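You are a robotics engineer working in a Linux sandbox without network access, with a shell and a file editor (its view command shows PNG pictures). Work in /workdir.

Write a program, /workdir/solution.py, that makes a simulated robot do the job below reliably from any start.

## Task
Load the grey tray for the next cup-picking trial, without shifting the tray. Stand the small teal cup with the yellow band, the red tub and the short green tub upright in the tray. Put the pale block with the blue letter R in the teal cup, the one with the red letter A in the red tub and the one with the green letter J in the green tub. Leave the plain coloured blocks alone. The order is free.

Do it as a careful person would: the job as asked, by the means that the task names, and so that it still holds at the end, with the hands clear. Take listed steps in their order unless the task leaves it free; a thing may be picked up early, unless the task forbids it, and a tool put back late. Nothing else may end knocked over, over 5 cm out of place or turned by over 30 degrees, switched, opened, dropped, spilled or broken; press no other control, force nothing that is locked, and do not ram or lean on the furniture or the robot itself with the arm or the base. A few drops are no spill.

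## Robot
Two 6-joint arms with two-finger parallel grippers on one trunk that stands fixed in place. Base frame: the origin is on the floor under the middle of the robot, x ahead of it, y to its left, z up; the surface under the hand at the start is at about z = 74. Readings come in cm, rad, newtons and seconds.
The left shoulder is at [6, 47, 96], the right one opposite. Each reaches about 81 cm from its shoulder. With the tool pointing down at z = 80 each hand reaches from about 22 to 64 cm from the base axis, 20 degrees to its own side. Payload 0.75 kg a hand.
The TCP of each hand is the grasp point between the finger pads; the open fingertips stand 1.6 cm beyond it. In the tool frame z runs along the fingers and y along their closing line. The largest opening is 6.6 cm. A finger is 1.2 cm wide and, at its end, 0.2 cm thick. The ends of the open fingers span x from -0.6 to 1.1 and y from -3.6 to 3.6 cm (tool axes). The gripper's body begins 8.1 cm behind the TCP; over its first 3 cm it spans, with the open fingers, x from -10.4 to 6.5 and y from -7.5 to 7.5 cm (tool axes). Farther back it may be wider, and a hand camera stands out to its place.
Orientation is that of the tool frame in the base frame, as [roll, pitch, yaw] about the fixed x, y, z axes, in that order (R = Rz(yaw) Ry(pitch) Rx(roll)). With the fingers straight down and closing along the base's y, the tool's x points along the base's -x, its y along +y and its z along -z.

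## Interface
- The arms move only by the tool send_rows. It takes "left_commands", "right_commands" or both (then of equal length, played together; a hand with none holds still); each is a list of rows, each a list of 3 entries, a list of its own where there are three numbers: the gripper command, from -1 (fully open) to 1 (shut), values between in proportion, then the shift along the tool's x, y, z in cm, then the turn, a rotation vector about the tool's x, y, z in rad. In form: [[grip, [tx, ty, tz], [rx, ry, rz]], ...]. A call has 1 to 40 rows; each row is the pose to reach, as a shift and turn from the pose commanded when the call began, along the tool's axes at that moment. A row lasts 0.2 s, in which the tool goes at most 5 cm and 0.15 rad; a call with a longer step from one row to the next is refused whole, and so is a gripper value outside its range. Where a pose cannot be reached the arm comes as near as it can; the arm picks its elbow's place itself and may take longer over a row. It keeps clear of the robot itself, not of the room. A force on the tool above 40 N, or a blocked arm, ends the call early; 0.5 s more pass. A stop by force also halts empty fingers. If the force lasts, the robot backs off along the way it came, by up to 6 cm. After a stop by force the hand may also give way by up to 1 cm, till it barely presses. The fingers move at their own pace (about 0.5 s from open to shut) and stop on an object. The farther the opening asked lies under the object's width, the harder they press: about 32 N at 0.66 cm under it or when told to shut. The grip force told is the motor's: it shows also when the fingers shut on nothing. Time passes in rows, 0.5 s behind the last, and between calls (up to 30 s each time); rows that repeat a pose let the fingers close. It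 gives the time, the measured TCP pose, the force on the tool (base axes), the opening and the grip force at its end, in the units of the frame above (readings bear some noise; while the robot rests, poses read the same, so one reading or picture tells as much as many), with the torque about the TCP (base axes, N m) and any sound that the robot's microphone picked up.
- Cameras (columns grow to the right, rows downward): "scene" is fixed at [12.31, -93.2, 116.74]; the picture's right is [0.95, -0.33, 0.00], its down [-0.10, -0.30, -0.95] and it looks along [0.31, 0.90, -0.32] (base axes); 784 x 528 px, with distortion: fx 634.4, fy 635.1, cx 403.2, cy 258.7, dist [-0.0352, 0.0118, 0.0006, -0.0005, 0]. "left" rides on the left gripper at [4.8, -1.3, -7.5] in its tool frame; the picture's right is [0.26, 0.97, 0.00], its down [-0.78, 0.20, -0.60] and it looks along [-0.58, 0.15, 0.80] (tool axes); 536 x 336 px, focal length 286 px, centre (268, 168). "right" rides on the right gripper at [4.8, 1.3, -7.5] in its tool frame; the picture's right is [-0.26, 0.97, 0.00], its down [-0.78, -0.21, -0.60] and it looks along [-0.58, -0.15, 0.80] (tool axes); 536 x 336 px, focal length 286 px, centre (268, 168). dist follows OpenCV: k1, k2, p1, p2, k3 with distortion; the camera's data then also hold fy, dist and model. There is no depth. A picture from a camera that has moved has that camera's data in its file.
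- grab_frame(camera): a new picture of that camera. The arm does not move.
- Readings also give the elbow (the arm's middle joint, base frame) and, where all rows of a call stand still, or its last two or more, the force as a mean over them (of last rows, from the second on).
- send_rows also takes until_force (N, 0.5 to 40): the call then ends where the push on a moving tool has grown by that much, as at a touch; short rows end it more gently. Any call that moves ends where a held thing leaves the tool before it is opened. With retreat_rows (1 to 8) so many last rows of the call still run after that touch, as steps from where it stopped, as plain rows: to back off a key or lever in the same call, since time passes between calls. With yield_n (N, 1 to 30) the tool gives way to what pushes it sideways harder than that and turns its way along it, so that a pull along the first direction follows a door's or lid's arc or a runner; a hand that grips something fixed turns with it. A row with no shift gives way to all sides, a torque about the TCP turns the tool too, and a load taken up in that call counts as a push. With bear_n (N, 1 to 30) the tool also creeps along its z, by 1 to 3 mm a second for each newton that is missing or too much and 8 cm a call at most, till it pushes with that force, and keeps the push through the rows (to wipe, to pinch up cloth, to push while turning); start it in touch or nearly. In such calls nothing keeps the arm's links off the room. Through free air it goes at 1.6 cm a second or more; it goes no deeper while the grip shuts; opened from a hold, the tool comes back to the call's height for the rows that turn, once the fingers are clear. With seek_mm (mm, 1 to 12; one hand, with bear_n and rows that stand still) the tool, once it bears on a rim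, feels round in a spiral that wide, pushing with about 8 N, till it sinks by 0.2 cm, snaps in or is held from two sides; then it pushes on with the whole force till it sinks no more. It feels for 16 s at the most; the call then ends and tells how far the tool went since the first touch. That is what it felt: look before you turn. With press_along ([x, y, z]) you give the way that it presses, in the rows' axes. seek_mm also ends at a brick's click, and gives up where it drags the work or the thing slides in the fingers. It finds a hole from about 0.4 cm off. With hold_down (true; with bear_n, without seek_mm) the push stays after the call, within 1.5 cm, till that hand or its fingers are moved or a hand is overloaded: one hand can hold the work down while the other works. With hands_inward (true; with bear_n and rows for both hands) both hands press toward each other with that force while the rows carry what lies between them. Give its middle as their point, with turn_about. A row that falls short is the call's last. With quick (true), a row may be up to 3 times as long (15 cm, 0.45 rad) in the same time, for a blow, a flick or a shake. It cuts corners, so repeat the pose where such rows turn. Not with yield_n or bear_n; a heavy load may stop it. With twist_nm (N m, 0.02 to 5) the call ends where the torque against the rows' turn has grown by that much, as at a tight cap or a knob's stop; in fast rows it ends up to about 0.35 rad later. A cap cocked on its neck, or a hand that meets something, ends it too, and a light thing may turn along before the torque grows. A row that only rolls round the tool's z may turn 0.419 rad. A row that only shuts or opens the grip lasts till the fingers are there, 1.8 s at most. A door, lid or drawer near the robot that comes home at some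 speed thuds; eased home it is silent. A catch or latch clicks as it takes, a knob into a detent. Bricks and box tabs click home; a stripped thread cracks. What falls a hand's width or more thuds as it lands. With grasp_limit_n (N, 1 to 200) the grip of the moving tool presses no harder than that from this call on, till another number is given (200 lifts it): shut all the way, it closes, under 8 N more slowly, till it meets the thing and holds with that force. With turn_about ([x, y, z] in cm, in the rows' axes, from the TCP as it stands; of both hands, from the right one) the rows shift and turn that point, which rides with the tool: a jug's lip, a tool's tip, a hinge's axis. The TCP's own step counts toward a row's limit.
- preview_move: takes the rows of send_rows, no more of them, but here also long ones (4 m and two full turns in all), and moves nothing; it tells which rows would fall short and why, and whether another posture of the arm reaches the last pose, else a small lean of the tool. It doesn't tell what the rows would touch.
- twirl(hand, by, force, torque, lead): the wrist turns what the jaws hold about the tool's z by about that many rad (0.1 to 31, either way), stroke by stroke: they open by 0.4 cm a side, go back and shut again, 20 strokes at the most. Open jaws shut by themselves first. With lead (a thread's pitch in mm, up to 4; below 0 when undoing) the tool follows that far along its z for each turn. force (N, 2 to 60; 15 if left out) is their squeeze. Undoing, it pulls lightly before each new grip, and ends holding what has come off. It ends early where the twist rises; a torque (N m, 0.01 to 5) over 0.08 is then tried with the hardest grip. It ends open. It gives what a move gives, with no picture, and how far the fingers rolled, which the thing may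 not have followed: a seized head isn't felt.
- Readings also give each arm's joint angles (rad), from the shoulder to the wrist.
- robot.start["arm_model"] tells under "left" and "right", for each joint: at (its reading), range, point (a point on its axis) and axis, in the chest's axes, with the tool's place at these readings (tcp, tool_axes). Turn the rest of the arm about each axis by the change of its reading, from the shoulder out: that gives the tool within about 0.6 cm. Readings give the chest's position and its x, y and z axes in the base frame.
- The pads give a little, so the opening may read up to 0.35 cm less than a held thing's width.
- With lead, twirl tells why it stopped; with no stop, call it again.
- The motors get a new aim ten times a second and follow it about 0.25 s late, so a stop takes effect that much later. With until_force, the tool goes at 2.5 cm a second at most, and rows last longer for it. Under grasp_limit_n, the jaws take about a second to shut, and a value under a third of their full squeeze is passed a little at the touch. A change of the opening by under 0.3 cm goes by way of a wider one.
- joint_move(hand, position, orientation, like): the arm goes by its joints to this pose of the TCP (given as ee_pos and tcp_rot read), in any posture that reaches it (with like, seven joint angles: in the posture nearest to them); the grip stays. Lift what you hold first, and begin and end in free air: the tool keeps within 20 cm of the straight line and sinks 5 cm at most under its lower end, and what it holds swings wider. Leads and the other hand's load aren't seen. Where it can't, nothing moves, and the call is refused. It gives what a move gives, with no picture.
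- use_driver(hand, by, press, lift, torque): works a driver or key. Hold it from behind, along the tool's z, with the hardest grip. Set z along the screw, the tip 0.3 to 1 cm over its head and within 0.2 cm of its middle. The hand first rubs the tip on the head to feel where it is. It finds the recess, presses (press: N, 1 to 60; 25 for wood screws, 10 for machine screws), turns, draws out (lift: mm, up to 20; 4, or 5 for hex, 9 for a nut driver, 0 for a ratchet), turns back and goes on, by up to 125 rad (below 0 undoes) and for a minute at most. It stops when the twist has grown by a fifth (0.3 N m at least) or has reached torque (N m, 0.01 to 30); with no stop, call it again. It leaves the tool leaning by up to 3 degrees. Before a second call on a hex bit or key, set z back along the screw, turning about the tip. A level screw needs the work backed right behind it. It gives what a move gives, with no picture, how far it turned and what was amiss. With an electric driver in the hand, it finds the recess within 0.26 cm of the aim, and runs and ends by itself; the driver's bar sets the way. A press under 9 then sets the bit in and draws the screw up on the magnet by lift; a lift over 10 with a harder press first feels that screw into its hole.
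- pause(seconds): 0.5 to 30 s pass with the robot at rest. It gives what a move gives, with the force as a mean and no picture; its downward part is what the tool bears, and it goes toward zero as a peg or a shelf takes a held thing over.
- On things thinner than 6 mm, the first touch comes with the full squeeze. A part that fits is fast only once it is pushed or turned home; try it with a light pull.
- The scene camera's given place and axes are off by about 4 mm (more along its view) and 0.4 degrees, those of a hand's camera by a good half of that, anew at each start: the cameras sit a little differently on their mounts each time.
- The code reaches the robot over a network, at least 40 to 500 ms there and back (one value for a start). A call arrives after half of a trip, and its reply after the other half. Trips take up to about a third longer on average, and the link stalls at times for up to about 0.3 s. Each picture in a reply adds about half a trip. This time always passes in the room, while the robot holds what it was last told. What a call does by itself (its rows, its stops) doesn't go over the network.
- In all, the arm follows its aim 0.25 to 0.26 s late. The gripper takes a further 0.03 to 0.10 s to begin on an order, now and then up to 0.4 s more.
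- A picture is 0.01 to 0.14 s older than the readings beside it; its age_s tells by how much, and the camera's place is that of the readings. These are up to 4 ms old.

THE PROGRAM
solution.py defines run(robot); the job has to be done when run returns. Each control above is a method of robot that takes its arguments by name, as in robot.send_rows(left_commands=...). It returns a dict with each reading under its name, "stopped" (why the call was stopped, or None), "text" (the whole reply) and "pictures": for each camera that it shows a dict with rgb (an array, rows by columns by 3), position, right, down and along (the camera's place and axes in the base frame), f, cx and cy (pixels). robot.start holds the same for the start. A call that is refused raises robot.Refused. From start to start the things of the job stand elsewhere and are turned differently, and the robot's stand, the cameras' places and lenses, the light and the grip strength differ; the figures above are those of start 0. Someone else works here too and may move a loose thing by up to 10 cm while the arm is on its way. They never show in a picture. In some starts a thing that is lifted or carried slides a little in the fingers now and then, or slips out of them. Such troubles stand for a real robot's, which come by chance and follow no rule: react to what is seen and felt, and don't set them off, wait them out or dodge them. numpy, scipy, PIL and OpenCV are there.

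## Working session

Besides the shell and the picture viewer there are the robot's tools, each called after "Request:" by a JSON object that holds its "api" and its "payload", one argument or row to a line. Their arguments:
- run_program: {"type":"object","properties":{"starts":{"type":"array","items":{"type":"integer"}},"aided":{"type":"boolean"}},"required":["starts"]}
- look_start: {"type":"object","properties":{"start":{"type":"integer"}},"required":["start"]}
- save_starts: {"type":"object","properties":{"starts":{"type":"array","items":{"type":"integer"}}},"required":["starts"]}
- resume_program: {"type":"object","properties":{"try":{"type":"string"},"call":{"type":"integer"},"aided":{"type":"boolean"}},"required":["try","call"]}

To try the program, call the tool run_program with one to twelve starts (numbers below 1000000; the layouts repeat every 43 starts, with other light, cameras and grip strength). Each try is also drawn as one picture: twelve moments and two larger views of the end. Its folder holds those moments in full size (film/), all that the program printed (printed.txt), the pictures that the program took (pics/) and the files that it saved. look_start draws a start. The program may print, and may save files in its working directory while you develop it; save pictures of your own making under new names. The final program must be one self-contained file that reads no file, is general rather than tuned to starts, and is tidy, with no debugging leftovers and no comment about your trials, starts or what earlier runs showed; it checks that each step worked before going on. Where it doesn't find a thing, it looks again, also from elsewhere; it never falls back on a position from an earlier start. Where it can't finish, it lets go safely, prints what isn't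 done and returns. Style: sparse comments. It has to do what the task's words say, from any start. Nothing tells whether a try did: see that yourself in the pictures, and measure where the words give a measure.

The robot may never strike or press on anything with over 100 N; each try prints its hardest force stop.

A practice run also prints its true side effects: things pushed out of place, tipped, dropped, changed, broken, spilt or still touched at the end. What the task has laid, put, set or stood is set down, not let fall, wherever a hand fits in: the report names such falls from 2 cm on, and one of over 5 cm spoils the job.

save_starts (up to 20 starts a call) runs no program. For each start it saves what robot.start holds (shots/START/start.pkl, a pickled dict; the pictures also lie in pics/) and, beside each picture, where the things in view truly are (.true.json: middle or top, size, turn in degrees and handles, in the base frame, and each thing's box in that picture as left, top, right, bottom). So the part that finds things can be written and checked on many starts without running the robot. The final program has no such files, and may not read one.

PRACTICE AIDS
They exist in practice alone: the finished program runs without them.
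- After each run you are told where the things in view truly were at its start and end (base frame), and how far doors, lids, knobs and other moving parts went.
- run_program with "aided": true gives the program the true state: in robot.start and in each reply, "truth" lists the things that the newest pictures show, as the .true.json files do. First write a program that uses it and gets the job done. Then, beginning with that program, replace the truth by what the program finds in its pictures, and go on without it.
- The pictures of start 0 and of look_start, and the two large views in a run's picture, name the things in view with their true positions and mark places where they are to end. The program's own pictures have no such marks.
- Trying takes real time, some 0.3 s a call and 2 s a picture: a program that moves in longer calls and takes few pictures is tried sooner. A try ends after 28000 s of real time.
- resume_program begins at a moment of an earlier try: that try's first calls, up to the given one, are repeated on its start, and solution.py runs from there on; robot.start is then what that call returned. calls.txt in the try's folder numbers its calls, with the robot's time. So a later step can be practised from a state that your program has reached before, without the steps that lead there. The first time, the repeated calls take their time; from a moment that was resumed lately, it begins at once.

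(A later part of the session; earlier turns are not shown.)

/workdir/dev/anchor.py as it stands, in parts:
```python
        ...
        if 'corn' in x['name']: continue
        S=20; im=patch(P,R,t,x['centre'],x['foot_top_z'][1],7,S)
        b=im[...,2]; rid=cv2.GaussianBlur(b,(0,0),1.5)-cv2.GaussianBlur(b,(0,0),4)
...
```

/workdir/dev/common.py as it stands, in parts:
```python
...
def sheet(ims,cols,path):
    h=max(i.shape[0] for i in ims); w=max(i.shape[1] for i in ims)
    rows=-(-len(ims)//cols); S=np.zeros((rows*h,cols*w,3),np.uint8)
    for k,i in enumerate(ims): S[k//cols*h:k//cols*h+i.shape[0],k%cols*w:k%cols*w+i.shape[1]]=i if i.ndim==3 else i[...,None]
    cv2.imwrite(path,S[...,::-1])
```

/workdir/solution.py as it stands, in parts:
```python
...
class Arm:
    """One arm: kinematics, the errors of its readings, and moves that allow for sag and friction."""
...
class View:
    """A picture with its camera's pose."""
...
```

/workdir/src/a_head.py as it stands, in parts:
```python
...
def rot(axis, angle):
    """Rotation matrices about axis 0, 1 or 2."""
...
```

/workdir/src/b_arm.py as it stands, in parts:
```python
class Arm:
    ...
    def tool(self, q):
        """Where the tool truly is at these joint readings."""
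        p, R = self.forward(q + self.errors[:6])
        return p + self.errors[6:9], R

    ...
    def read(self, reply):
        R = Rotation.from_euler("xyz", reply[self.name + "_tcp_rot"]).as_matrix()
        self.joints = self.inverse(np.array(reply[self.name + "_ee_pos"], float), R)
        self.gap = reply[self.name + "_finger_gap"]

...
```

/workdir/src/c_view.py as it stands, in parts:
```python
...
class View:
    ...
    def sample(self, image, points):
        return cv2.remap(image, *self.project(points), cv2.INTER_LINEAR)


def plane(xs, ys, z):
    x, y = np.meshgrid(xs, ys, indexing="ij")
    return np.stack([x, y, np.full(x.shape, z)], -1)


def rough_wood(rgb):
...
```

Request:
{"api": "run_program", "payload": {
  "starts": [0,1,2,3,4,5,6,7,8,9,10,11],
  "aided": true
}}

```text
start 0: the program ran to its end; ended at 85 s after 45 calls; force stops 0; side effects: none; picture: runs/007_start0/film.png
truly, at the start (base frame, cm): green bean tub middle [36.1, -44.3, 76.8], turned 100.0 degrees; grey tray top [47.0, -16.0, 74.3], turned -90.0 degrees; letter block middle [24.5, -20.1, 75.7], turned 170.0 degrees; small cup middle [49.0, -37.1, 78.0], turned 24.0 degrees; letter block middle [31.6, -17.1, 75.7], turned 102.0 degrees; red tomato tub middle [41.3, 6.4, 78.0], turned -179.0 degrees; letter block middle [25.9, 10.2, 75.7], turned 136.0 degrees; grey tray middle [47.0, -16.0, 75.7], turned -90.0 degrees; yellow wooden block middle [58.0, 9.0, 76.0], turned -76.0 degrees; blue wooden block middle [53.0, 20.0, 76.0], turned -93.0 degrees; green wooden block middle [47.0, 30.0, 76.0], turned -59.0 degrees
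truly, at the end (base frame, cm): green bean tub middle [36.1, -44.3, 76.8], turned 100.0 degrees; grey tray top [47.0, -16.0, 74.3], turned -90.0 degrees; letter block middle [24.5, -20.1, 75.7], turned 170.0 degrees; small cup middle [49.0, -37.1, 78.0], turned 24.0 degrees; letter block middle [31.6, -17.1, 75.7], turned 102.0 degrees; red tomato tub middle [41.3, 6.4, 78.0], turned -179.0 degrees; letter block middle [25.9, 10.2, 75.7], turned 136.0 degrees; yellow corn tub middle [48.0, 42.0, 76.8], turned -60.0 degrees; green wooden block middle [47.0, 30.0, 76.0], turned -59.0 degrees; sponge middle [47.0, 63.0, 75.6]; grey tray middle [47.0, -16.0, 75.7], turned -90.0 degrees
truly, parts that move: microphone mute button slides from 0 (shut) to 2 (open) mm: -0 at the start, -0 to -0 on the way, -0 at the end
[406 324 110 466 300 533 490 317 254 342 541 303 516 408]

start 1: the program ran to its end; ended at 109 s after 45 calls; force stops 0; side effects: none; picture: runs/007_start1/film.png
truly, at the start (base frame, cm): green bean tub middle [33.6, -32.2, 76.8], turned 131.0 degrees; grey tray top [47.0, -11.0, 74.3], turned -90.0 degrees; letter block middle [21.9, 2.0, 75.7], turned 163.0 degrees; small cup middle [47.4, -34.3, 78.0], turned -11.0 degrees; letter block middle [28.5, -14.9, 75.7], turned 83.0 degrees; red tomato tub middle [39.5, 19.8, 78.0], turned -133.0 degrees; letter block middle [23.8, 19.9, 75.7], turned -93.0 degrees; grey tray middle [47.0, -11.0, 75.7], turned -90.0 degrees; yellow wooden block middle [58.0, 14.0, 76.0], turned -76.0 degrees; foam windscreen middle [67.0, -26.7, 77.7], turned -26.0 degrees; microphone middle [72.5, -29.4, 76.8], turned -26.0 degrees; green wooden block middle [47.0, 35.0, 76.0], turned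 -59.0 degrees
truly, at the end (base frame, cm): green bean tub middle [33.6, -32.2, 76.8], turned 131.0 degrees; grey tray top [47.0, -11.0, 74.3], turned -90.0 degrees; letter block middle [21.9, 2.0, 75.7], turned 163.0 degrees; small cup middle [47.4, -34.3, 78.0], turned -11.0 degrees; letter block middle [28.5, -14.9, 75.7], turned 83.0 degrees; red tomato tub middle [39.5, 19.8, 78.0], turned -133.0 degrees; letter block middle [23.8, 19.9, 75.7], turned -93.0 degrees; green wooden block middle [47.0, 35.0, 76.0], turned -59.0 degrees
truly, parts that move: microphone mute button slides from 0 (shut) to 2 (open) mm: -0 at the start, -0 to -0 on the way, -0 at the end
[445 286 212 468 270 436 438 291 211 240 458 228 432 323]

start 2: the program ran to its end; ended at 100 s after 45 calls; force stops 0; side effects: none; picture: runs/007_start2/film.png
truly, at the start (base frame, cm): green bean tub middle [25.5, -44.6, 76.8], turned -68.0 degrees; grey tray top [52.0, -16.0, 74.3], turned -90.0 degrees; letter block middle [26.5, -12.2, 75.7], turned -146.0 degrees; small cup middle [39.1, -44.0, 78.0], turned -60.0 degrees; letter block middle [35.7, -10.3, 75.7], turned -110.0 degrees; red tomato tub middle [54.2, 6.6, 78.0], turned -141.0 degrees; letter block middle [40.1, 7.9, 75.7], turned -149.0 degrees; grey tray middle [52.0, -16.0, 75.7], turned -90.0 degrees; yellow wooden block middle [63.0, 9.0, 76.0], turned -76.0 degrees; blue wooden block middle [58.0, 20.0, 76.0], turned -93.0 degrees; green wooden block middle [52.0, 30.0, 76.0], turned -59.0 degrees
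truly, at the end (base frame, cm): green bean tub middle [25.5, -44.6, 76.8], turned -68.0 degrees; grey tray top [52.0, -16.0, 74.3], turned -90.0 degrees; letter block middle [26.5, -12.2, 75.7], turned -146.0 degrees; small cup middle [39.1, -44.0, 78.0], turned -60.0 degrees; letter block middle [35.7, -10.3, 75.7], turned -110.0 degrees; red tomato tub middle [54.7, 13.8, 78.0], turned -138.0 degrees; letter block middle [40.1, 7.9, 75.7], turned -149.0 degrees; green wooden block middle [52.0, 30.0, 76.0], turned -59.0 degrees
truly, parts that move: microphone mute button slides from 0 (shut) to 2 (open) mm: -0 at the start, -0 to -0 on the way, -0 at the end
[413 302 114 499 232 471 410 340 240 402 472 204 502 407]

start 3: the program ran to its end; ended at 109 s after 45 calls; force stops 0; side effects: none; picture: runs/007_start3/film.png
truly, at the start (base frame, cm): green bean tub middle [45.5, -35.7, 76.8], turned -74.0 degrees; grey tray top [57.0, -11.0, 74.3], turned -90.0 degrees; letter block middle [27.9, -15.1, 75.7], turned -140.0 degrees; small cup middle [62.6, -33.5, 78.0], turned 63.0 degrees; letter block middle [26.6, -25.4, 75.7], turned 1.0 degrees; red tomato tub middle [48.6, 20.9, 78.0], turned 77.0 degrees; letter block middle [32.1, -1.9, 75.7], turned -164.0 degrees; grey tray middle [57.0, -11.0, 75.7], turned -90.0 degrees; yellow wooden block middle [68.0, 14.0, 76.0], turned -76.0 degrees; blue wooden block middle [63.0, 25.0, 76.0], turned -93.0 degrees
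truly, at the end (base frame, cm): green bean tub middle [45.5, -35.7, 76.8], turned -74.0 degrees; grey tray top [57.0, -11.0, 74.3], turned -90.0 degrees; letter block middle [27.9, -15.1, 75.7], turned -140.0 degrees; small cup middle [62.6, -33.5, 78.0], turned 63.0 degrees; letter block middle [26.6, -25.4, 75.7], turned 1.0 degrees; red tomato tub middle [48.6, 20.9, 78.0], turned 77.0 degrees; letter block middle [32.1, -1.9, 75.7], turned -164.0 degrees; yellow corn tub middle [58.0, 47.0, 76.8], turned -60.0 degrees; green wooden block middle [57.0, 35.0, 76.0], turned -59.0 degrees
truly, parts that move: microphone mute button slides from 0 (shut) to 2 (open) mm: -0 at the start, -0 to -0 on the way, -0 at the end
[451 380 121 427 297 552 491 315 278 398 513 170 490 435]

start 4: the program ran to its end; ended at 88 s after 45 calls; force stops 0; side effects: none; picture: runs/007_start4/film.png
truly, at the start (base frame, cm): green bean tub middle [33.8, -27.3, 76.8], turned -153.0 degrees; grey tray top [55.4, -5.2, 74.3], turned 180.0 degrees; letter block middle [29.1, -17.2, 75.7], turned -63.0 degrees; small cup middle [35.9, -43.8, 78.0], turned 160.0 degrees; letter block middle [22.8, -12.2, 75.7], turned 162.0 degrees; red tomato tub middle [45.1, 19.4, 78.0], turned -108.0 degrees; letter block middle [28.0, 15.1, 75.7], turned -95.0 degrees; foam windscreen middle [67.0, -26.7, 77.7], turned -26.0 degrees; grey tray middle [55.4, -5.2, 75.7], turned 180.0 degrees; yellow wooden block middle [58.0, 14.0, 76.0], turned -76.0 degrees
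truly, at the end (base frame, cm): green bean tub middle [33.8, -27.3, 76.8], turned -153.0 degrees; grey tray top [55.4, -5.2, 74.3], turned 180.0 degrees; letter block middle [29.1, -17.2, 75.7], turned -63.0 degrees; small cup middle [35.9, -43.8, 78.0], turned 160.0 degrees; letter block middle [22.8, -12.2, 75.7], turned 162.0 degrees; red tomato tub middle [45.1, 19.4, 78.0], turned -108.0 degrees; letter block middle [28.0, 15.1, 75.7], turned -95.0 degrees; yellow corn tub middle [48.0, 47.0, 76.8], turned -60.0 degrees; green wooden block middle [47.0, 35.0, 76.0], turned -59.0 degrees; blue wooden block middle [53.0, 25.0, 76.0], turned -93.0 degrees; red wooden block middle [60.0, 35.0, 76.0], turned -90.0 degrees
truly, parts that move: microphone mute button slides from 0 (shut) to 2 (open) mm: -0 at the start, -0 to -0 on the way, -0 at the end
[454 392 182 464 166 541 484 363 320 415 559 258 524 448]

start 5: the program ran to its end; ended at 98 s after 45 calls; force stops 0; side effects: none; picture: runs/007_start5/film.png
truly, at the start (base frame, cm): green bean tub middle [31.7, -33.3, 76.8], turned 124.0 degrees; grey tray top [60.1, -9.9, 74.3], turned -172.0 degrees; letter block middle [23.7, -3.1, 75.7], turned 87.0 degrees; small cup middle [50.3, -37.4, 78.0], turned 64.0 degrees; letter block middle [35.6, -16.7, 75.7], turned -144.0 degrees; red tomato tub middle [40.8, 17.0, 78.0], turned -150.0 degrees; letter block middle [37.6, 7.1, 75.7], turned -46.0 degrees; yellow wooden block middle [63.0, 9.0, 76.0], turned -76.0 degrees; blue wooden block middle [58.0, 20.0, 76.0], turned -93.0 degrees; grey tray middle [60.1, -9.9, 75.7], turned -172.0 degrees; green wooden block middle [52.0, 30.0, 76.0], turned -59.0 degrees
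truly, at the end (base frame, cm): green bean tub middle [31.7, -33.3, 76.8], turned 124.0 degrees; grey tray top [60.1, -9.9, 74.3], turned -172.0 degrees; letter block middle [23.7, -3.1, 75.7], turned 87.0 degrees; small cup middle [50.3, -37.4, 78.0], turned 64.0 degrees; letter block middle [35.6, -16.7, 75.7], turned -144.0 degrees; red tomato tub middle [40.8, 17.0, 78.0], turned -150.0 degrees; letter block middle [37.6, 7.1, 75.7], turned -46.0 degrees; yellow corn tub middle [53.0, 42.0, 76.8], turned -60.0 degrees; green wooden block middle [52.0, 30.0, 76.0], turned -59.0 degrees; sponge middle [52.0, 63.0, 75.6]
truly, parts that move: microphone mute button slides from 0 (shut) to 2 (open) mm: -0 at the start, -0 to -0 on the way, -0 at the end
[441 305 182 494 233 485 451 336 253 299 474 141 409 409]

start 6: the program ran to its end; ended at 97 s after 45 calls; force stops 0; side effects: none; picture: runs/007_start6/film.png
truly, at the start (base frame, cm): green bean tub middle [30.1, -46.0, 76.8], turned 24.0 degrees; grey tray top [47.5, -20.4, 74.3], turned 90.0 degrees; letter block middle [30.9, -23.8, 75.7], turned -120.0 degrees; small cup middle [41.7, -48.9, 78.0], turned 116.0 degrees; letter block middle [25.3, -16.1, 75.7], turned -132.0 degrees; red tomato tub middle [36.6, 17.0, 78.0], turned 65.0 degrees; letter block middle [24.5, -2.4, 75.7], turned -95.0 degrees; grey tray middle [47.5, -20.4, 75.7], turned 90.0 degrees; yellow wooden block middle [58.0, 9.0, 76.0], turned -76.0 degrees; blue wooden block middle [53.0, 20.0, 76.0], turned -93.0 degrees; green wooden block middle [47.0, 30.0, 76.0], turned -59.0 degrees
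truly, at the end (base frame, cm): green bean tub middle [30.1, -46.0, 76.8], turned 24.0 degrees; grey tray top [47.5, -20.4, 74.3], turned 90.0 degrees; letter block middle [30.9, -23.8, 75.7], turned -120.0 degrees; small cup middle [41.7, -48.9, 78.0], turned 116.0 degrees; letter block middle [25.3, -16.1, 75.7], turned -132.0 degrees; red tomato tub middle [36.6, 17.0, 78.0], turned 65.0 degrees; letter block middle [24.5, -2.4, 75.7], turned -95.0 degrees; yellow corn tub middle [48.0, 42.0, 76.8], turned -60.0 degrees; green wooden block middle [47.0, 30.0, 76.0], turned -59.0 degrees; sponge middle [47.0, 63.0, 75.6]; grey tray middle [47.5, -20.4, 75.7], turned 90.0 degrees; blue wooden block middle [53.0, 20.0, 76.0], turned -93.0 degrees; red wooden block middle [60.0, 30.0, 76.0], turned -90.0 degrees
truly, parts that move: microphone mute button slides from 0 (shut) to 2 (open) mm: -0 at the start, -0 to -0 on the way, -0 at the end
[386 299 138 457 229 395 431 304 238 266 600 287 433 343]

start 7: the program ran to its end; ended at 99 s after 45 calls; force stops 0; side effects: none; picture: runs/007_start7/film.png
truly, at the start (base frame, cm): green bean tub middle [22.6, -34.8, 76.8], turned 52.0 degrees; grey tray top [52.0, -11.0, 74.3], turned -90.0 degrees; letter block middle [25.0, 1.4, 75.7], turned -91.0 degrees; small cup middle [35.0, -40.9, 78.0], turned -78.0 degrees; letter block middle [24.9, -19.0, 75.7], turned -120.0 degrees; red tomato tub middle [43.5, 11.2, 78.0], turned -102.0 degrees; letter block middle [30.0, 8.0, 75.7], turned -63.0 degrees; grey tray middle [52.0, -11.0, 75.7], turned -90.0 degrees; yellow wooden block middle [63.0, 14.0, 76.0], turned -76.0 degrees; blue wooden block middle [58.0, 25.0, 76.0],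 turned -93.0 degrees; green wooden block middle [52.0, 35.0, 76.0], turned -59.0 degrees
truly, at the end (base frame, cm): green bean tub middle [22.6, -34.8, 76.8], turned 52.0 degrees; grey tray top [52.0, -11.0, 74.3], turned -90.0 degrees; letter block middle [25.0, 1.4, 75.7], turned -91.0 degrees; small cup middle [35.0, -40.9, 78.0], turned -78.0 degrees; letter block middle [24.9, -19.0, 75.7], turned -120.0 degrees; red tomato tub middle [43.5, 11.2, 78.0], turned -102.0 degrees; letter block middle [30.0, 8.0, 75.7], turned -63.0 degrees; green wooden block middle [52.0, 35.0, 76.0], turned -59.0 degrees
truly, parts that move: microphone mute button slides from 0 (shut) to 2 (open) mm: -0 at the start, -0 to -0 on the way, -0 at the end
[387 314 194 504 238 402 458 271 242 322 402 157 467 406]

start 8: the program ran to its end; ended at 96 s after 45 calls; force stops 0; side effects: none; picture: runs/007_start8/film.png
truly, at the start (base frame, cm): green bean tub middle [25.4, -29.1, 76.8], turned -59.0 degrees; grey tray top [52.0, -16.0, 74.3], turned -90.0 degrees; letter block middle [34.4, -5.4, 75.7], turned 150.0 degrees; small cup middle [58.3, -50.0, 78.0], turned -20.0 degrees; letter block middle [31.2, -11.5, 75.7], turned -159.0 degrees; red tomato tub middle [38.6, 12.8, 78.0], turned -116.0 degrees; letter block middle [22.4, -5.0, 75.7], turned 80.0 degrees; grey tray middle [52.0, -16.0, 75.7], turned -90.0 degrees
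truly, at the end (base frame, cm): green bean tub middle [25.4, -29.1, 76.8], turned -59.0 degrees; grey tray top [52.0, -16.0, 74.3], turned -90.0 degrees; letter block middle [34.4, -5.4, 75.7], turned 150.0 degrees; small cup middle [58.3, -50.0, 78.0], turned -20.0 degrees; letter block middle [31.2, -11.5, 75.7], turned -159.0 degrees; red tomato tub middle [38.6, 12.8, 78.0], turned -116.0 degrees; letter block middle [22.4, -5.0, 75.7], turned 80.0 degrees; yellow corn tub middle [53.0, 42.0, 76.8], turned -60.0 degrees; green wooden block middle [52.0, 30.0, 76.0], turned -59.0 degrees; sponge middle [52.0, 63.0, 75.6]
truly, parts that move: microphone mute button slides from 0 (shut) to 2 (open) mm: -0 at the start, -0 to -0 on the way, -0 at the end
[412 381 181 483 320 388 421 268 218 335 527 181 453 362]

start 9: the program ran to its end; ended at 101 s after 45 calls; force stops 1, the hardest at 40 N; side effects: none; picture: runs/007_start9/film.png
truly, at the start (base frame, cm): green bean tub middle [27.3, -38.0, 76.8], turned 1.0 degrees; grey tray top [52.3, -6.6, 74.3], turned 0.0 degrees; letter block middle [23.3, -7.4, 75.7], turned -62.0 degrees; small cup middle [53.3, -35.0, 78.0], turned 133.0 degrees; letter block middle [25.0, -21.6, 75.7], turned 103.0 degrees; red tomato tub middle [42.2, 12.5, 78.0], turned 68.0 degrees; letter block middle [29.2, 4.0, 75.7], turned -53.0 degrees; grey tray middle [52.3, -6.6, 75.7], turned 0.0 degrees
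truly, at the end (base frame, cm): green bean tub middle [27.3, -38.0, 76.8], turned 1.0 degrees; grey tray top [52.3, -6.6, 74.3], turned 0.0 degrees; letter block middle [23.3, -7.4, 75.7], turned -62.0 degrees; small cup middle [53.3, -35.0, 78.0], turned 133.0 degrees; letter block middle [25.0, -21.6, 75.7], turned 103.0 degrees; red tomato tub middle [42.2, 12.5, 78.0], turned 68.0 degrees; letter block middle [29.2, 4.0, 75.7], turned -53.0 degrees; green wooden block middle [52.0, 35.0, 76.0], turned -59.0 degrees
truly, parts that move: microphone mute button slides from 0 (shut) to 2 (open) mm: -0 at the start, -0 to -0 on the way, -0 at the end
stopped (42, 2, 99, -2.4, -0.3, 0.2) stopped in row 16 (left hand): the force on the tool passed its limit at 40 N (the readings are from after the stop); the commanded pose is now the measured one
[418 337 177 488 157 521 444 385 386 387 565 231 566 436]

start 10: the program ran to its end; ended at 102 s after 45 calls; force stops 0; side effects: none; picture: runs/007_start10/film.png
truly, at the start (base frame, cm): green bean tub middle [33.7, -45.2, 76.8], turned -112.0 degrees; grey tray top [52.0, -16.0, 74.3], turned -90.0 degrees; letter block middle [27.3, -22.7, 75.7], turned -146.0 degrees; small cup middle [57.8, -43.0, 78.0], turned 118.0 degrees; letter block middle [36.6, -11.4, 75.7], turned -10.0 degrees; red tomato tub middle [40.0, 9.9, 78.0], turned -41.0 degrees; letter block middle [25.8, -7.6, 75.7], turned 67.0 degrees; grey tray middle [52.0, -16.0, 75.7], turned -90.0 degrees
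truly, at the end (base frame, cm): green bean tub middle [33.7, -45.2, 76.8], turned -112.0 degrees; grey tray top [52.0, -16.0, 74.3], turned -90.0 degrees; letter block middle [27.3, -22.7, 75.7], turned -146.0 degrees; small cup middle [57.8, -43.0, 78.0], turned 118.0 degrees; letter block middle [36.6, -11.4, 75.7], turned -10.0 degrees; red tomato tub middle [40.0, 9.9, 78.0], turned -41.0 degrees; letter block middle [25.8, -7.6, 75.7], turned 67.0 degrees; yellow corn tub middle [53.0, 42.0, 76.8], turned -60.0 degrees; green wooden block middle [52.0, 30.0, 76.0], turned -59.0 degrees
truly, parts that move: microphone mute button slides from 0 (shut) to 2 (open) mm: -0 at the start, -0 to -0 on the way, -0 at the end
[385 275  31 420 152 382 363 267 183 332 460  48 448 402]

start 11: the program ran to its end; ended at 86 s after 45 calls; force stops 0; side effects: none; picture: runs/007_start11/film.png
truly, at the start (base frame, cm): green bean tub middle [38.6, -24.5, 76.8], turned 127.0 degrees; grey tray top [57.0, -11.0, 74.3], turned -90.0 degrees; letter block middle [38.5, -9.8, 75.7], turned 44.0 degrees; small cup middle [56.0, -40.5, 78.0], turned 48.0 degrees; letter block middle [26.3, -18.7, 75.7], turned -60.0 degrees; red tomato tub middle [43.6, 12.0, 78.0], turned 1.0 degrees; letter block middle [35.3, 10.9, 75.7], turned -165.0 degrees; grey tray middle [57.0, -11.0, 75.7], turned -90.0 degrees
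truly, at the end (base frame, cm): green bean tub middle [38.6, -24.5, 76.8], turned 127.0 degrees; grey tray top [57.0, -11.0, 74.3], turned -90.0 degrees; letter block middle [38.5, -9.8, 75.7], turned 44.0 degrees; small cup middle [56.0, -40.5, 78.0], turned 48.0 degrees; letter block middle [26.3, -18.7, 75.7], turned -60.0 degrees; red tomato tub middle [43.6, 12.0, 78.0], turned 1.0 degrees; letter block middle [35.3, 10.9, 75.7], turned -165.0 degrees
truly, parts that move: microphone mute button slides from 0 (shut) to 2 (open) mm: -0 at the start, -0 to -0 on the way, -0 at the end; speaker volume up button slides from 0 (shut) to 2 (open) mm: -0 at the start, -0 to -0 on the way, -0 at the end
[418 354 178 503 211 460 486 269 251 344 446 143 446 433]
```

```bash
cd /workdir/dev && cat > data.py <<'EOF'
import sys; sys.path.insert(0,'..')
import pickle,glob,time
import numpy as np
import solution as S
from solution import *
from common import sheet
np.set_printoptions(precision=2,suppress=True,linewidth=220)
class Rb: pass
def load(s,run='007'):
    d=pickle.load(open(f'../runs/{run}_start{s}/log.pkl','rb'))
    rb=Rb(); rb.start=d['start']
    arms=[Arm(rb,'left'),Arm(rb,'right')]
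    for a,e in zip(arms,d['err']): a.errors=e
    sv,cl=[],[]
    for tag,name,gap,pic,th in d['log']:
        a=arms[name=='right']; a.gap=gap
        v=View(pic,a); v.tag=tag; v.truth=th
        (sv if tag=='survey' else cl).append(v)
    return rb,arms,sv,cl
def things(views):
    out={}
    for v in views:
        for t in v.truth:
            if 'centre' in t: out[(t['name'],tuple(t['centre']))]=t
    return list(out.values())
EOF
cat > e14.py <<'EOF'
from data import *
ims=[]
for s in range(12):
    rb,arms,sv,cl=load(s)
    print(s,[ (np.round(np.degrees(a.errors[:6]),1).tolist()) for a in arms])
    for v in cl: 
        if s in (1,3,5,10): ims.append(v.rgb[:260,110:426])
sheet(ims,6,'../pics/a.png')
EOF
python e14.py
```

```text
0 [[-1.8, 0.1, -0.2, 1.1, -5.6, 2.1], [-2.5, -0.2, 0.3, 2.9, 1.8, 4.3]]
1 [[-0.1, 0.1, 0.0, 0.1, -0.0, -2.1], [1.3, 0.2, 0.2, -4.4, -0.2, -1.2]]
2 [[0.3, -0.0, -0.1, -1.0, 1.0, -0.1], [-0.4, -0.1, 0.1, 1.2, 1.2, -2.2]]
3 [[1.5, -0.4, 0.1, -5.0, -0.7, 1.5], [-0.6, 0.1, -0.2, 1.3, 0.1, 2.3]]
4 [[-0.2, 0.0, -0.1, 0.8, -0.4, -1.6], [-0.3, -0.0, 0.2, 0.9, -1.2, 3.6]]
5 [[-0.4, 0.3, -0.1, 0.6, -0.7, 1.6], [0.1, 0.2, 0.1, -0.8, -0.0, -2.6]]
6 [[0.3, -0.0, 0.1, -0.8, -1.3, -0.7], [0.8, -0.1, 0.1, -2.2, -1.6, -1.9]]
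7 [[-0.7, 0.3, 0.1, 1.4, 0.8, -4.2], [0.2, 0.1, -0.1, -1.5, 3.1, 2.8]]
8 [[0.1, 0.4, -0.4, -0.4, -0.8, -1.1], [0.7, 0.2, -0.1, -2.1, -1.4, -0.9]]
9 [[-0.1, 0.0, 0.0, -0.5, -0.5, 0.8], [-0.9, -0.1, -0.1, 2.0, 1.2, -0.2]]
10 [[-0.1, 0.4, 0.0, 0.0, -1.9, 2.0], [0.5, -0.1, -0.0, -2.4, -0.7, 0.9]]
11 [[0.6, -0.1, 0.1, -0.8, 0.4, -1.4], [0.2, -0.0, 0.3, 0.5, -1.7, -1.7]]
```

View /workdir/pics/a.png

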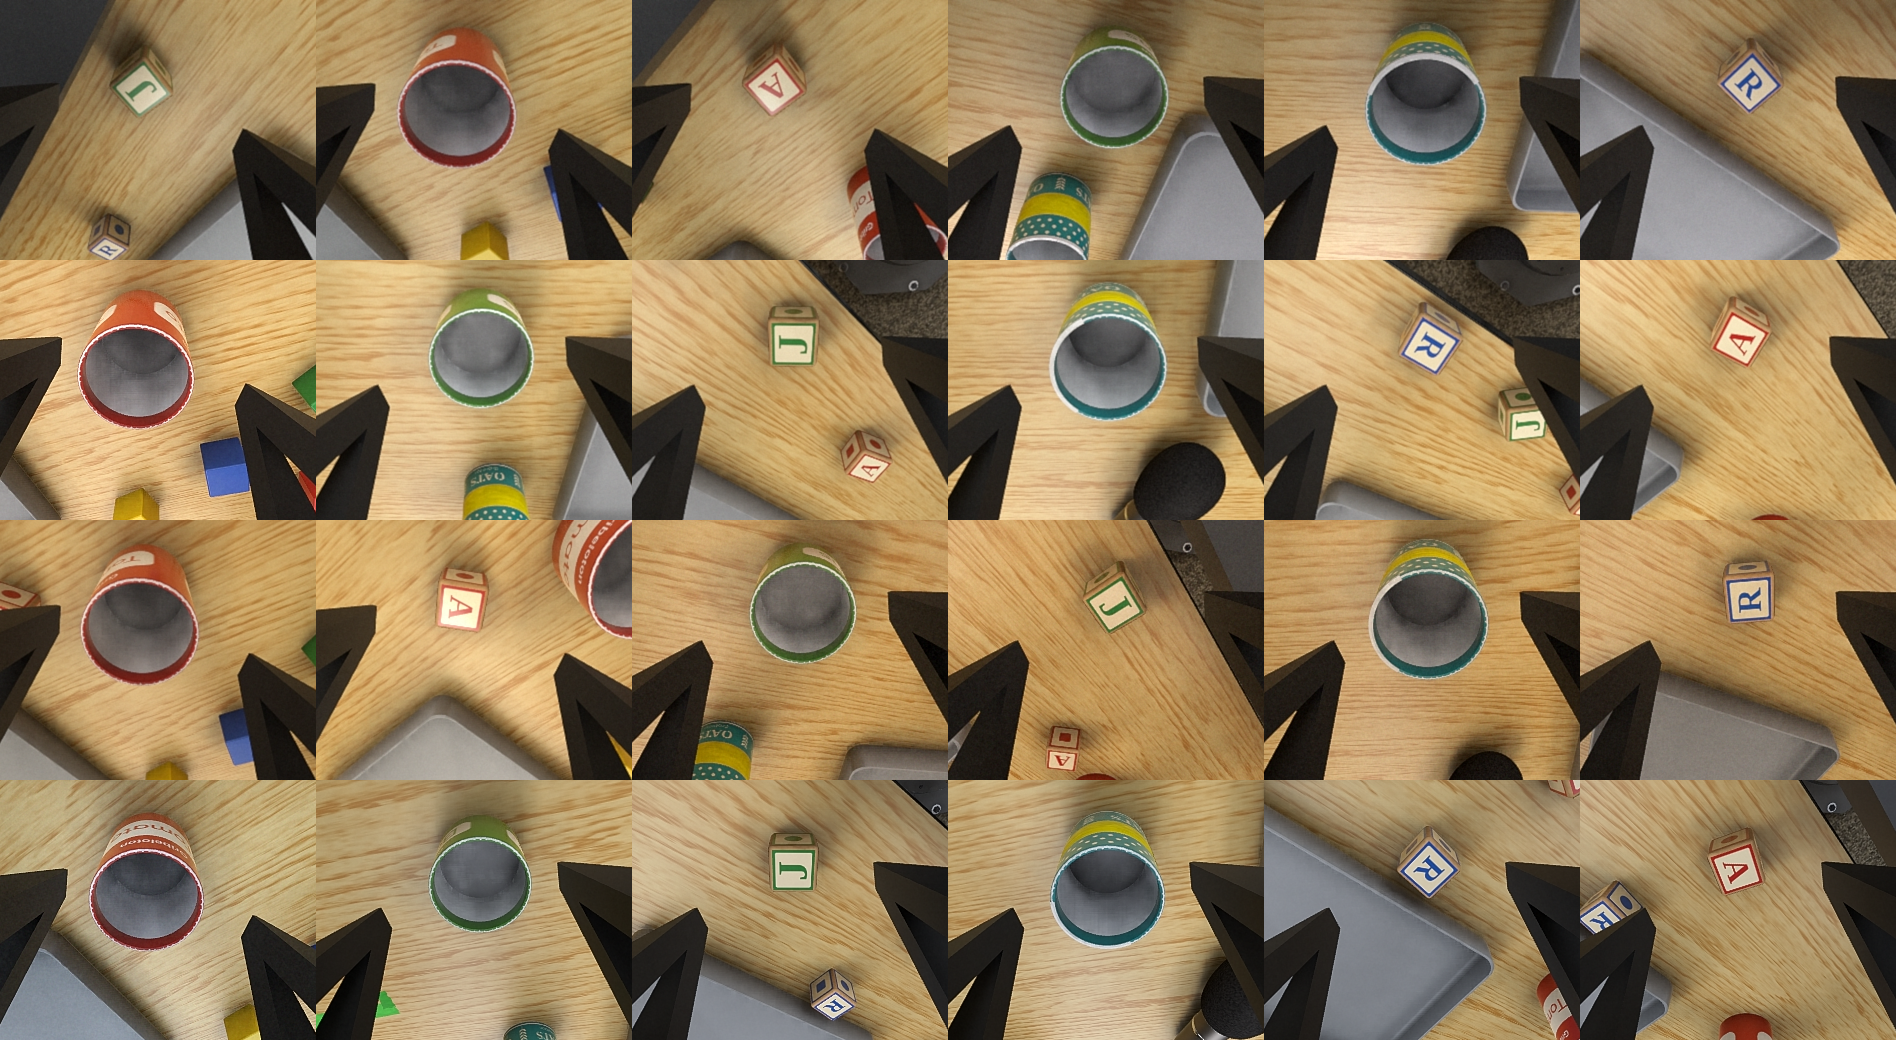

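```bash
cd /workdir/dev && cat > e15.py <<'EOF'
from data import *
import matplotlib; matplotlib.use('Agg'); import matplotlib.pyplot as plt
def ring(r,z,a): return np.stack([r*np.cos(a),r*np.sin(a),z+0*a],-1)
def square(h,z,n=6):
    t=np.linspace(-1,1,n)*0.95
    p=np.concatenate([np.c_[t,0*t+h]@rot(2,k*np.pi/2)[:2,:2] for k in range(4)]); return np.c_[p,np.full(len(p),z)]
def place(P,st): return np.einsum('kij,nj->kni',rot(2,st[:,2]),P)+np.c_[st[:,:2],0*st[:,0]][:,None]
A=np.linspace(0,2*np.pi,48,endpoint=False)
C={}
for s in range(12):
    rb,arms,sv,cl=load(s)
    gain={}
    for a in arms:
        px=np.concatenate([v.rgb[rough_wood(v.rgb)][::20] for v in sv if v.arm is a]); gain[a.name]=np.array([200,168,112])/np.median(px,0)
    print(s,gain)
    T=things(cl); out=[]
    for v in cl:
        im=(v.rgb*gain[v.arm.name]).astype(np.float32); L=np.log(cv2.GaussianBlur(im,(0,0),1.0).min(2)+20)
        tp=v.arm.tool(v.joints)[0]
        t=min([t for t in v.truth if t['name']==v.tag],key=lambda t:np.linalg.norm(np.array(t['centre'])[:2]-tp[:2]))
        top=t['foot_top_z'][1]; st=np.array([*t['centre'][:2],np.radians(t['yaw'])])
        def sc(st):
            f=lambda P:v.sample(L,place(P,st))
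            if 'block' in v.tag: return (np.minimum(f(square(1.12,top)),f(square(1.58,top)))-f(square(1.38,top))).mean(1)
            return (f(ring(3.23,top,A))-np.maximum(f(ring(3.0,top,A)),f(ring(3.46,top,A)))).clip(-.1,.3).mean(1)
        for half,n in ((2.,41),(.15,13)):
            g=np.linspace(-half,half,n); G=np.stack(np.meshgrid(g,g,np.linspace(-.06,.06,5) if 'block' in v.tag else [0]),-1).reshape(-1,3)+st
            k=sc(G); st=G[k.argmax()]
        out.append((v.tag[:3],v.arm.name[0],np.round(st[:2]-t['centre'][:2],2).tolist(),round(float(k.max()),2)))
        def add(n,P): C.setdefault(n,[]).append(v.sample(im,place(P,np.array([[st[0],st[1],st[2] if 'block' in v.tag else 0]])))[0])
        e=np.arctan2(*(v.eye[:2]-st[:2])[::-1]); near=e+np.linspace(-.7,.7,9); far=e+np.pi+np.linspace(-1,1,9)
        if 'block' in v.tag:
            f=v.sample(im,place(square(1.38,top),st[None]))[0].mean(0); n='ABC'[int(np.argmax(f/np.array([1.25,1.1,1])))]
            add('frame'+n,square(1.38,top)); add('cream',square(1.1,top))
        else:
            n=v.tag[:3]; add(n+' band',ring(3.1,top-.6,far)); add('inside',ring(3.1,top-2.5,far)); add(n+' out',ring(3.3,top-.7,near))
            if n=='sma': add('yellow',ring(3.3,78.4,near))
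        C.setdefault('wood',[]).append(im[rough_wood(v.rgb)][::4000])
    print('   ',out)
    tr=[t for t in things(sv) if t['name']=='grey tray'][0]
    for v in sv:
        P=np.array([[*tr['centre'][:2],74.3]])+np.random.uniform(-6,6,(6,3))*[1,1,0]
        c=v.sample((v.rgb*gain[v.arm.name]).astype(np.float32),P[None])[0]; C.setdefault('tray',[]).append(c[c.sum(1)>230])
fig,ax=plt.subplots(1,2,figsize=(20,11))
for k,(n,c) in enumerate(C.items()):
    c=np.concatenate(c); Sg=c.sum(1)+1; u=(c[:,0]-c[:,1])/Sg; w=(c[:,1]-c[:,2])/Sg
    col=plt.cm.tab20(k); ax[0].scatter(u,w,s=5,color=col,label=n); ax[1].scatter(Sg,w,s=5,color=col)
    print(n,np.percentile(u,[5,50,95]),np.percentile(w,[5,50,95]),np.percentile(Sg,[5,50,95]))
ax[0].legend(markerscale=4); ax[0].grid(); ax[1].grid(); plt.tight_layout(); plt.savefig('../pics/a.png',dpi=80)
EOF
python e15.py
```

```text
Traceback (most recent call last):
  File "/workdir/dev/e15.py", line 2, in <module>
    import matplotlib; matplotlib.use('Agg'); import matplotlib.pyplot as plt
    ^^^^^^^^^^^^^^^^^
ModuleNotFoundError: No module named 'matplotlib'
```

```bash
cd /workdir/dev && python - <<'EOF'
s=open('e15.py').read()
s=s.replace("import matplotlib; matplotlib.use('Agg'); import matplotlib.pyplot as plt\n","")
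s=s[:s.index('fig,ax=')]+'''im=np.full((900,1000,3),255,np.uint8)
pt=lambda u,w:(int(400+u*1000),int(600-w*1000))
for t in np.arange(-.4,.7,.1): cv2.line(im,pt(t,-1),pt(t,1),(220,)*3); cv2.line(im,pt(-1,t),pt(1,t),(220,)*3)
cv2.line(im,pt(0,-1),pt(0,1),(100,)*3); cv2.line(im,pt(-1,0),pt(1,0),(100,)*3)
for k,(n,c) in enumerate(C.items()):
    c=np.concatenate(c); Sg=c.sum(1)+1; u=(c[:,0]-c[:,1])/Sg; w=(c[:,1]-c[:,2])/Sg
    col=tuple(int(x) for x in cv2.cvtColor(np.uint8([[[k*67%180,255,255 if k%2 else 150]]]),cv2.COLOR_HSV2RGB)[0,0])
    for a,b in list(zip(u,w))[::max(1,len(u)//300)]: cv2.circle(im,pt(a,b),2,col,-1)
    cv2.putText(im,n,(10,20+20*k),0,.6,col,2)
    print(n,np.percentile(u,[5,50,95]),np.percentile(w,[5,50,95]),np.percentile(Sg,[5,50,95]))
sheet([im],1,'../pics/a.png')
'''
open('e15.py','w').write(s)
EOF
python e15.py
```

```text
0 {'left': array([1.05, 1.04, 1.03]), 'right': array([1.12, 1.11, 1.09])}
    [('red', 'l', [0.88, -0.8], 0.24), ('let', 'l', [0.2, -0.5], 0.05), ('gre', 'r', [-0.4, -0.65], 0.22), ('let', 'r', [-1.28, 0.12], 0.1), ('sma', 'r', [-0.2, -0.98], 0.26), ('let', 'r', [0.5, 0.5], 0.16)]
1 {'left': array([1.06, 1.08, 1.11]), 'right': array([1.1 , 1.13, 1.12])}
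    [('let', 'l', [1.2, -0.15], 0.07), ('red', 'l', [0.08, -0.18], 0.16), ('let', 'l', [-1.12, -1.88], 0.03), ('gre', 'r', [0.0, -0.25], 0.27), ('sma', 'r', [0.0, -0.32], 0.25), ('let', 'r', [-0.62, -1.9], 0.17)]
2 {'left': array([1.03, 1.08, 1.12]), 'right': array([1.08, 1.14, 1.17])}
    [('red', 'l', [-0.27, -0.12], 0.25), ('let', 'l', [-0.75, 0.6], 0.08), ('gre', 'r', [-0.32, -0.05], 0.23), ('let', 'r', [-0.38, 0.0], 0.16), ('sma', 'r', [-0.32, -0.05], 0.22), ('let', 'r', [-0.68, -0.88], 0.18)]
3 {'left': array([0.96, 0.99, 1.  ]), 'right': array([0.94, 0.95, 0.97])}
    [('red', 'l', [0.2, -0.25], 0.11), ('gre', 'r', [0.05, -0.2], 0.22), ('let', 'r', [0.98, 0.6], 0.11), ('sma', 'r', [0.08, -0.2], 0.27), ('let', 'r', [-1.72, -0.58], 0.16), ('let', 'r', [0.15, -0.15], 0.18)]
4 {'left': array([1.3 , 1.3 , 1.35]), 'right': array([1.2 , 1.19, 1.19])}
    [('red', 'l', [0.3, 0.05], 0.23), ('let', 'l', [0.88, -1.43], 0.04), ('gre', 'r', [0.32, 0.12], 0.27), ('let', 'r', [-0.22, 1.18], 0.12), ('sma', 'r', [0.27, 0.1], 0.26), ('let', 'r', [-0.72, 0.05], 0.14)]
5 {'left': array([1.  , 1.04, 1.14]), 'right': array([1.03, 1.11, 1.22])}
    [('red', 'l', [0.15, -0.12], 0.18), ('let', 'l', [-0.9, 0.9], 0.03), ('gre', 'r', [-0.08, -0.02], 0.26), ('let', 'r', [-0.55, -1.13], 0.15), ('sma', 'r', [-0.12, -0.12], 0.29), ('let', 'r', [-0.38, -0.3], 0.15)]
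6 {'left': array([1.17, 1.21, 1.29]), 'right': array([1.2 , 1.24, 1.3 ])}
    [('red', 'l', [0.5, -0.22], 0.18), ('gre', 'r', [0.45, -0.1], 0.26), ('let', 'r', [1.48, 0.55], 0.1), ('sma', 'r', [0.4, -0.08], 0.27), ('let', 'r', [1.88, 0.9], 0.12), ('let', 'r', [0.4, -0.2], 0.12)]
7 {'left': array([1.18, 1.18, 1.26]), 'right': array([1.1 , 1.13, 1.19])}
    [('let', 'l', [-0.3, -1.7], 0.07), ('red', 'l', [-0.5, -0.12], 0.25), ('let', 'l', [-1.12, 0.9], 0.04), ('gre', 'r', [-0.82, -0.1], 0.19), ('sma', 'r', [-0.88, -0.23], 0.23), ('let', 'r', [-1.22, -0.88], 0.26)]
8 {'left': array([1.23, 1.29, 1.44]), 'right': array([1.07, 1.11, 1.19])}
    [('red', 'l', [0.52, -0.15], 0.2), ('gre', 'r', [0.52, -0.15], 0.27), ('let', 'r', [0.52, -0.12], 0.15), ('sma', 'r', [0.45, -0.1], 0.22), ('let', 'r', [-0.48, -0.12], 0.13), ('let', 'r', [0.52, -0.12], 0.3)]
9 {'left': array([1.07, 1.12, 1.19]), 'right': array([1.02, 1.04, 1.11])}
    [('red', 'l', [-0.02, -0.15], 0.24), ('let', 'l', [-0.9, 0.95], 0.04), ('gre', 'r', [-0.22, 0.0], 0.23), ('let', 'r', [-0.72, 1.0], 0.11), ('sma', 'r', [-0.23, -0.1], 0.26), ('let', 'r', [-0.8, 0.8], 0.13)]
10 {'left': array([1.09, 1.04, 0.96]), 'right': array([1.09, 1.07, 1.02])}
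    [('red', 'l', [0.58, -0.2], 0.14), ('gre', 'r', [0.42, -0.25], 0.14), ('let', 'r', [0.43, -0.1], 0.18), ('sma', 'r', [0.4, -0.3], 0.22), ('let', 'r', [-1.32, 0.18], 0.18), ('let', 'r', [0.45, -0.07], 0.35)]
11 {'left': array([1.04, 1.09, 1.13]), 'right': array([1.04, 1.07, 1.1 ])}
    [('red', 'l', [0.15, 0.2], 0.24), ('let', 'l', [-0.9, 0.7], 0.04), ('gre', 'r', [0.38, 0.25], 0.29), ('let', 'r', [0.27, 0.3], 0.18), ('sma', 'r', [0.5, 0.32], 0.27), ('let', 'r', [0.43, -0.8], 0.17)]
red band [0.29 0.4  0.46] [0.01 0.03 0.05] [159.45 181.37 219.82]
inside [-0.01 -0.    0.02] [-0.02 -0.01  0.  ] [267.59 371.74 442.91]
red out [0.19 0.29 0.36] [0.08 0.1  0.12] [274.56 324.62 396.12]
wood [0.04 0.07 0.1 ] [0.07 0.12 0.15] [304.24 465.86 593.88]
frameA [0.02 0.17 0.51] [0.02 0.08 0.13] [197.7  301.49 709.86]
cream [-0.01  0.03  0.11] [-0.01  0.06  0.13] [288.98 545.17 694.36]
gre band [-0.17 -0.14 -0.07] [0.14 0.21 0.25] [149.18 188.3  237.68]
gre out [-0.07 -0.03  0.02] [0.13 0.2  0.27] [162.67 280.79 341.65]
frameB [-0.27 -0.01  0.1 ] [-0.05  0.13  0.27] [201.13 289.36 617.35]
sma band [-0.28 -0.25 -0.17] [-0.03 -0.01  0.  ] [175.9  198.41 228.52]
sma out [-0.1  -0.03  0.  ] [0.01 0.05 0.08] [306.53 397.98 578.75]
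yellow [0.03 0.05 0.06] [0.34 0.44 0.47] [290.31 355.52 403.53]
tray [-0.01 -0.   -0.  ] [-0.02 -0.01  0.  ] [430.78 475.95 542.5 ]
frameC [-0.14  0.03  0.11] [-0.28  0.05  0.13] [199.71 288.95 634.27]
```

View /workdir/pics/a.png

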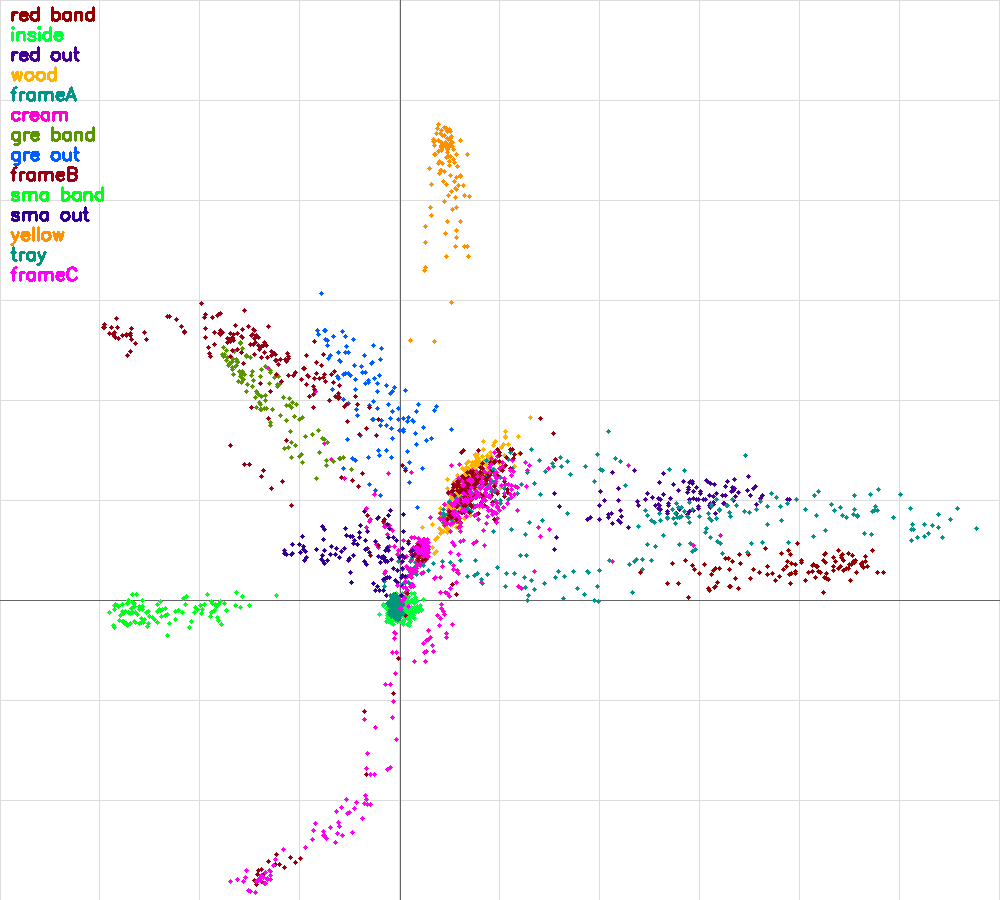

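```bash
cd /workdir/dev && cat > e16.py <<'EOF'
from data import *
ims=[]
off={0:(-.2,-.7),1:(0,-.25),2:(-.3,-.05),3:(.1,-.2),4:(.3,.1),5:(0,-.1),6:(.45,-.1),7:(-.8,-.1),8:(.5,-.12),9:(-.2,-.1),10:(.45,-.2),11:(.35,.28)}
for s in range(12):
    rb,arms,sv,cl=load(s)
    for v in cl:
        if 'block' not in v.tag: continue
        tp=v.arm.tool(v.joints)[0]
        t=min([t for t in v.truth if t['name']==v.tag],key=lambda t:np.linalg.norm(np.array(t['centre'])[:2]-tp[:2]))
        g=np.arange(-2.5,2.5,.025); P=plane(g,g,77.4)@rot(2,np.radians(t['yaw'])).T+[*(np.array(t['centre'][:2])+off[s]),0]
        ims.append(v.sample(v.rgb,P))
sheet(ims,9,'../pics/a.png')
EOF
python e16.py
```

```text
(no output)
```

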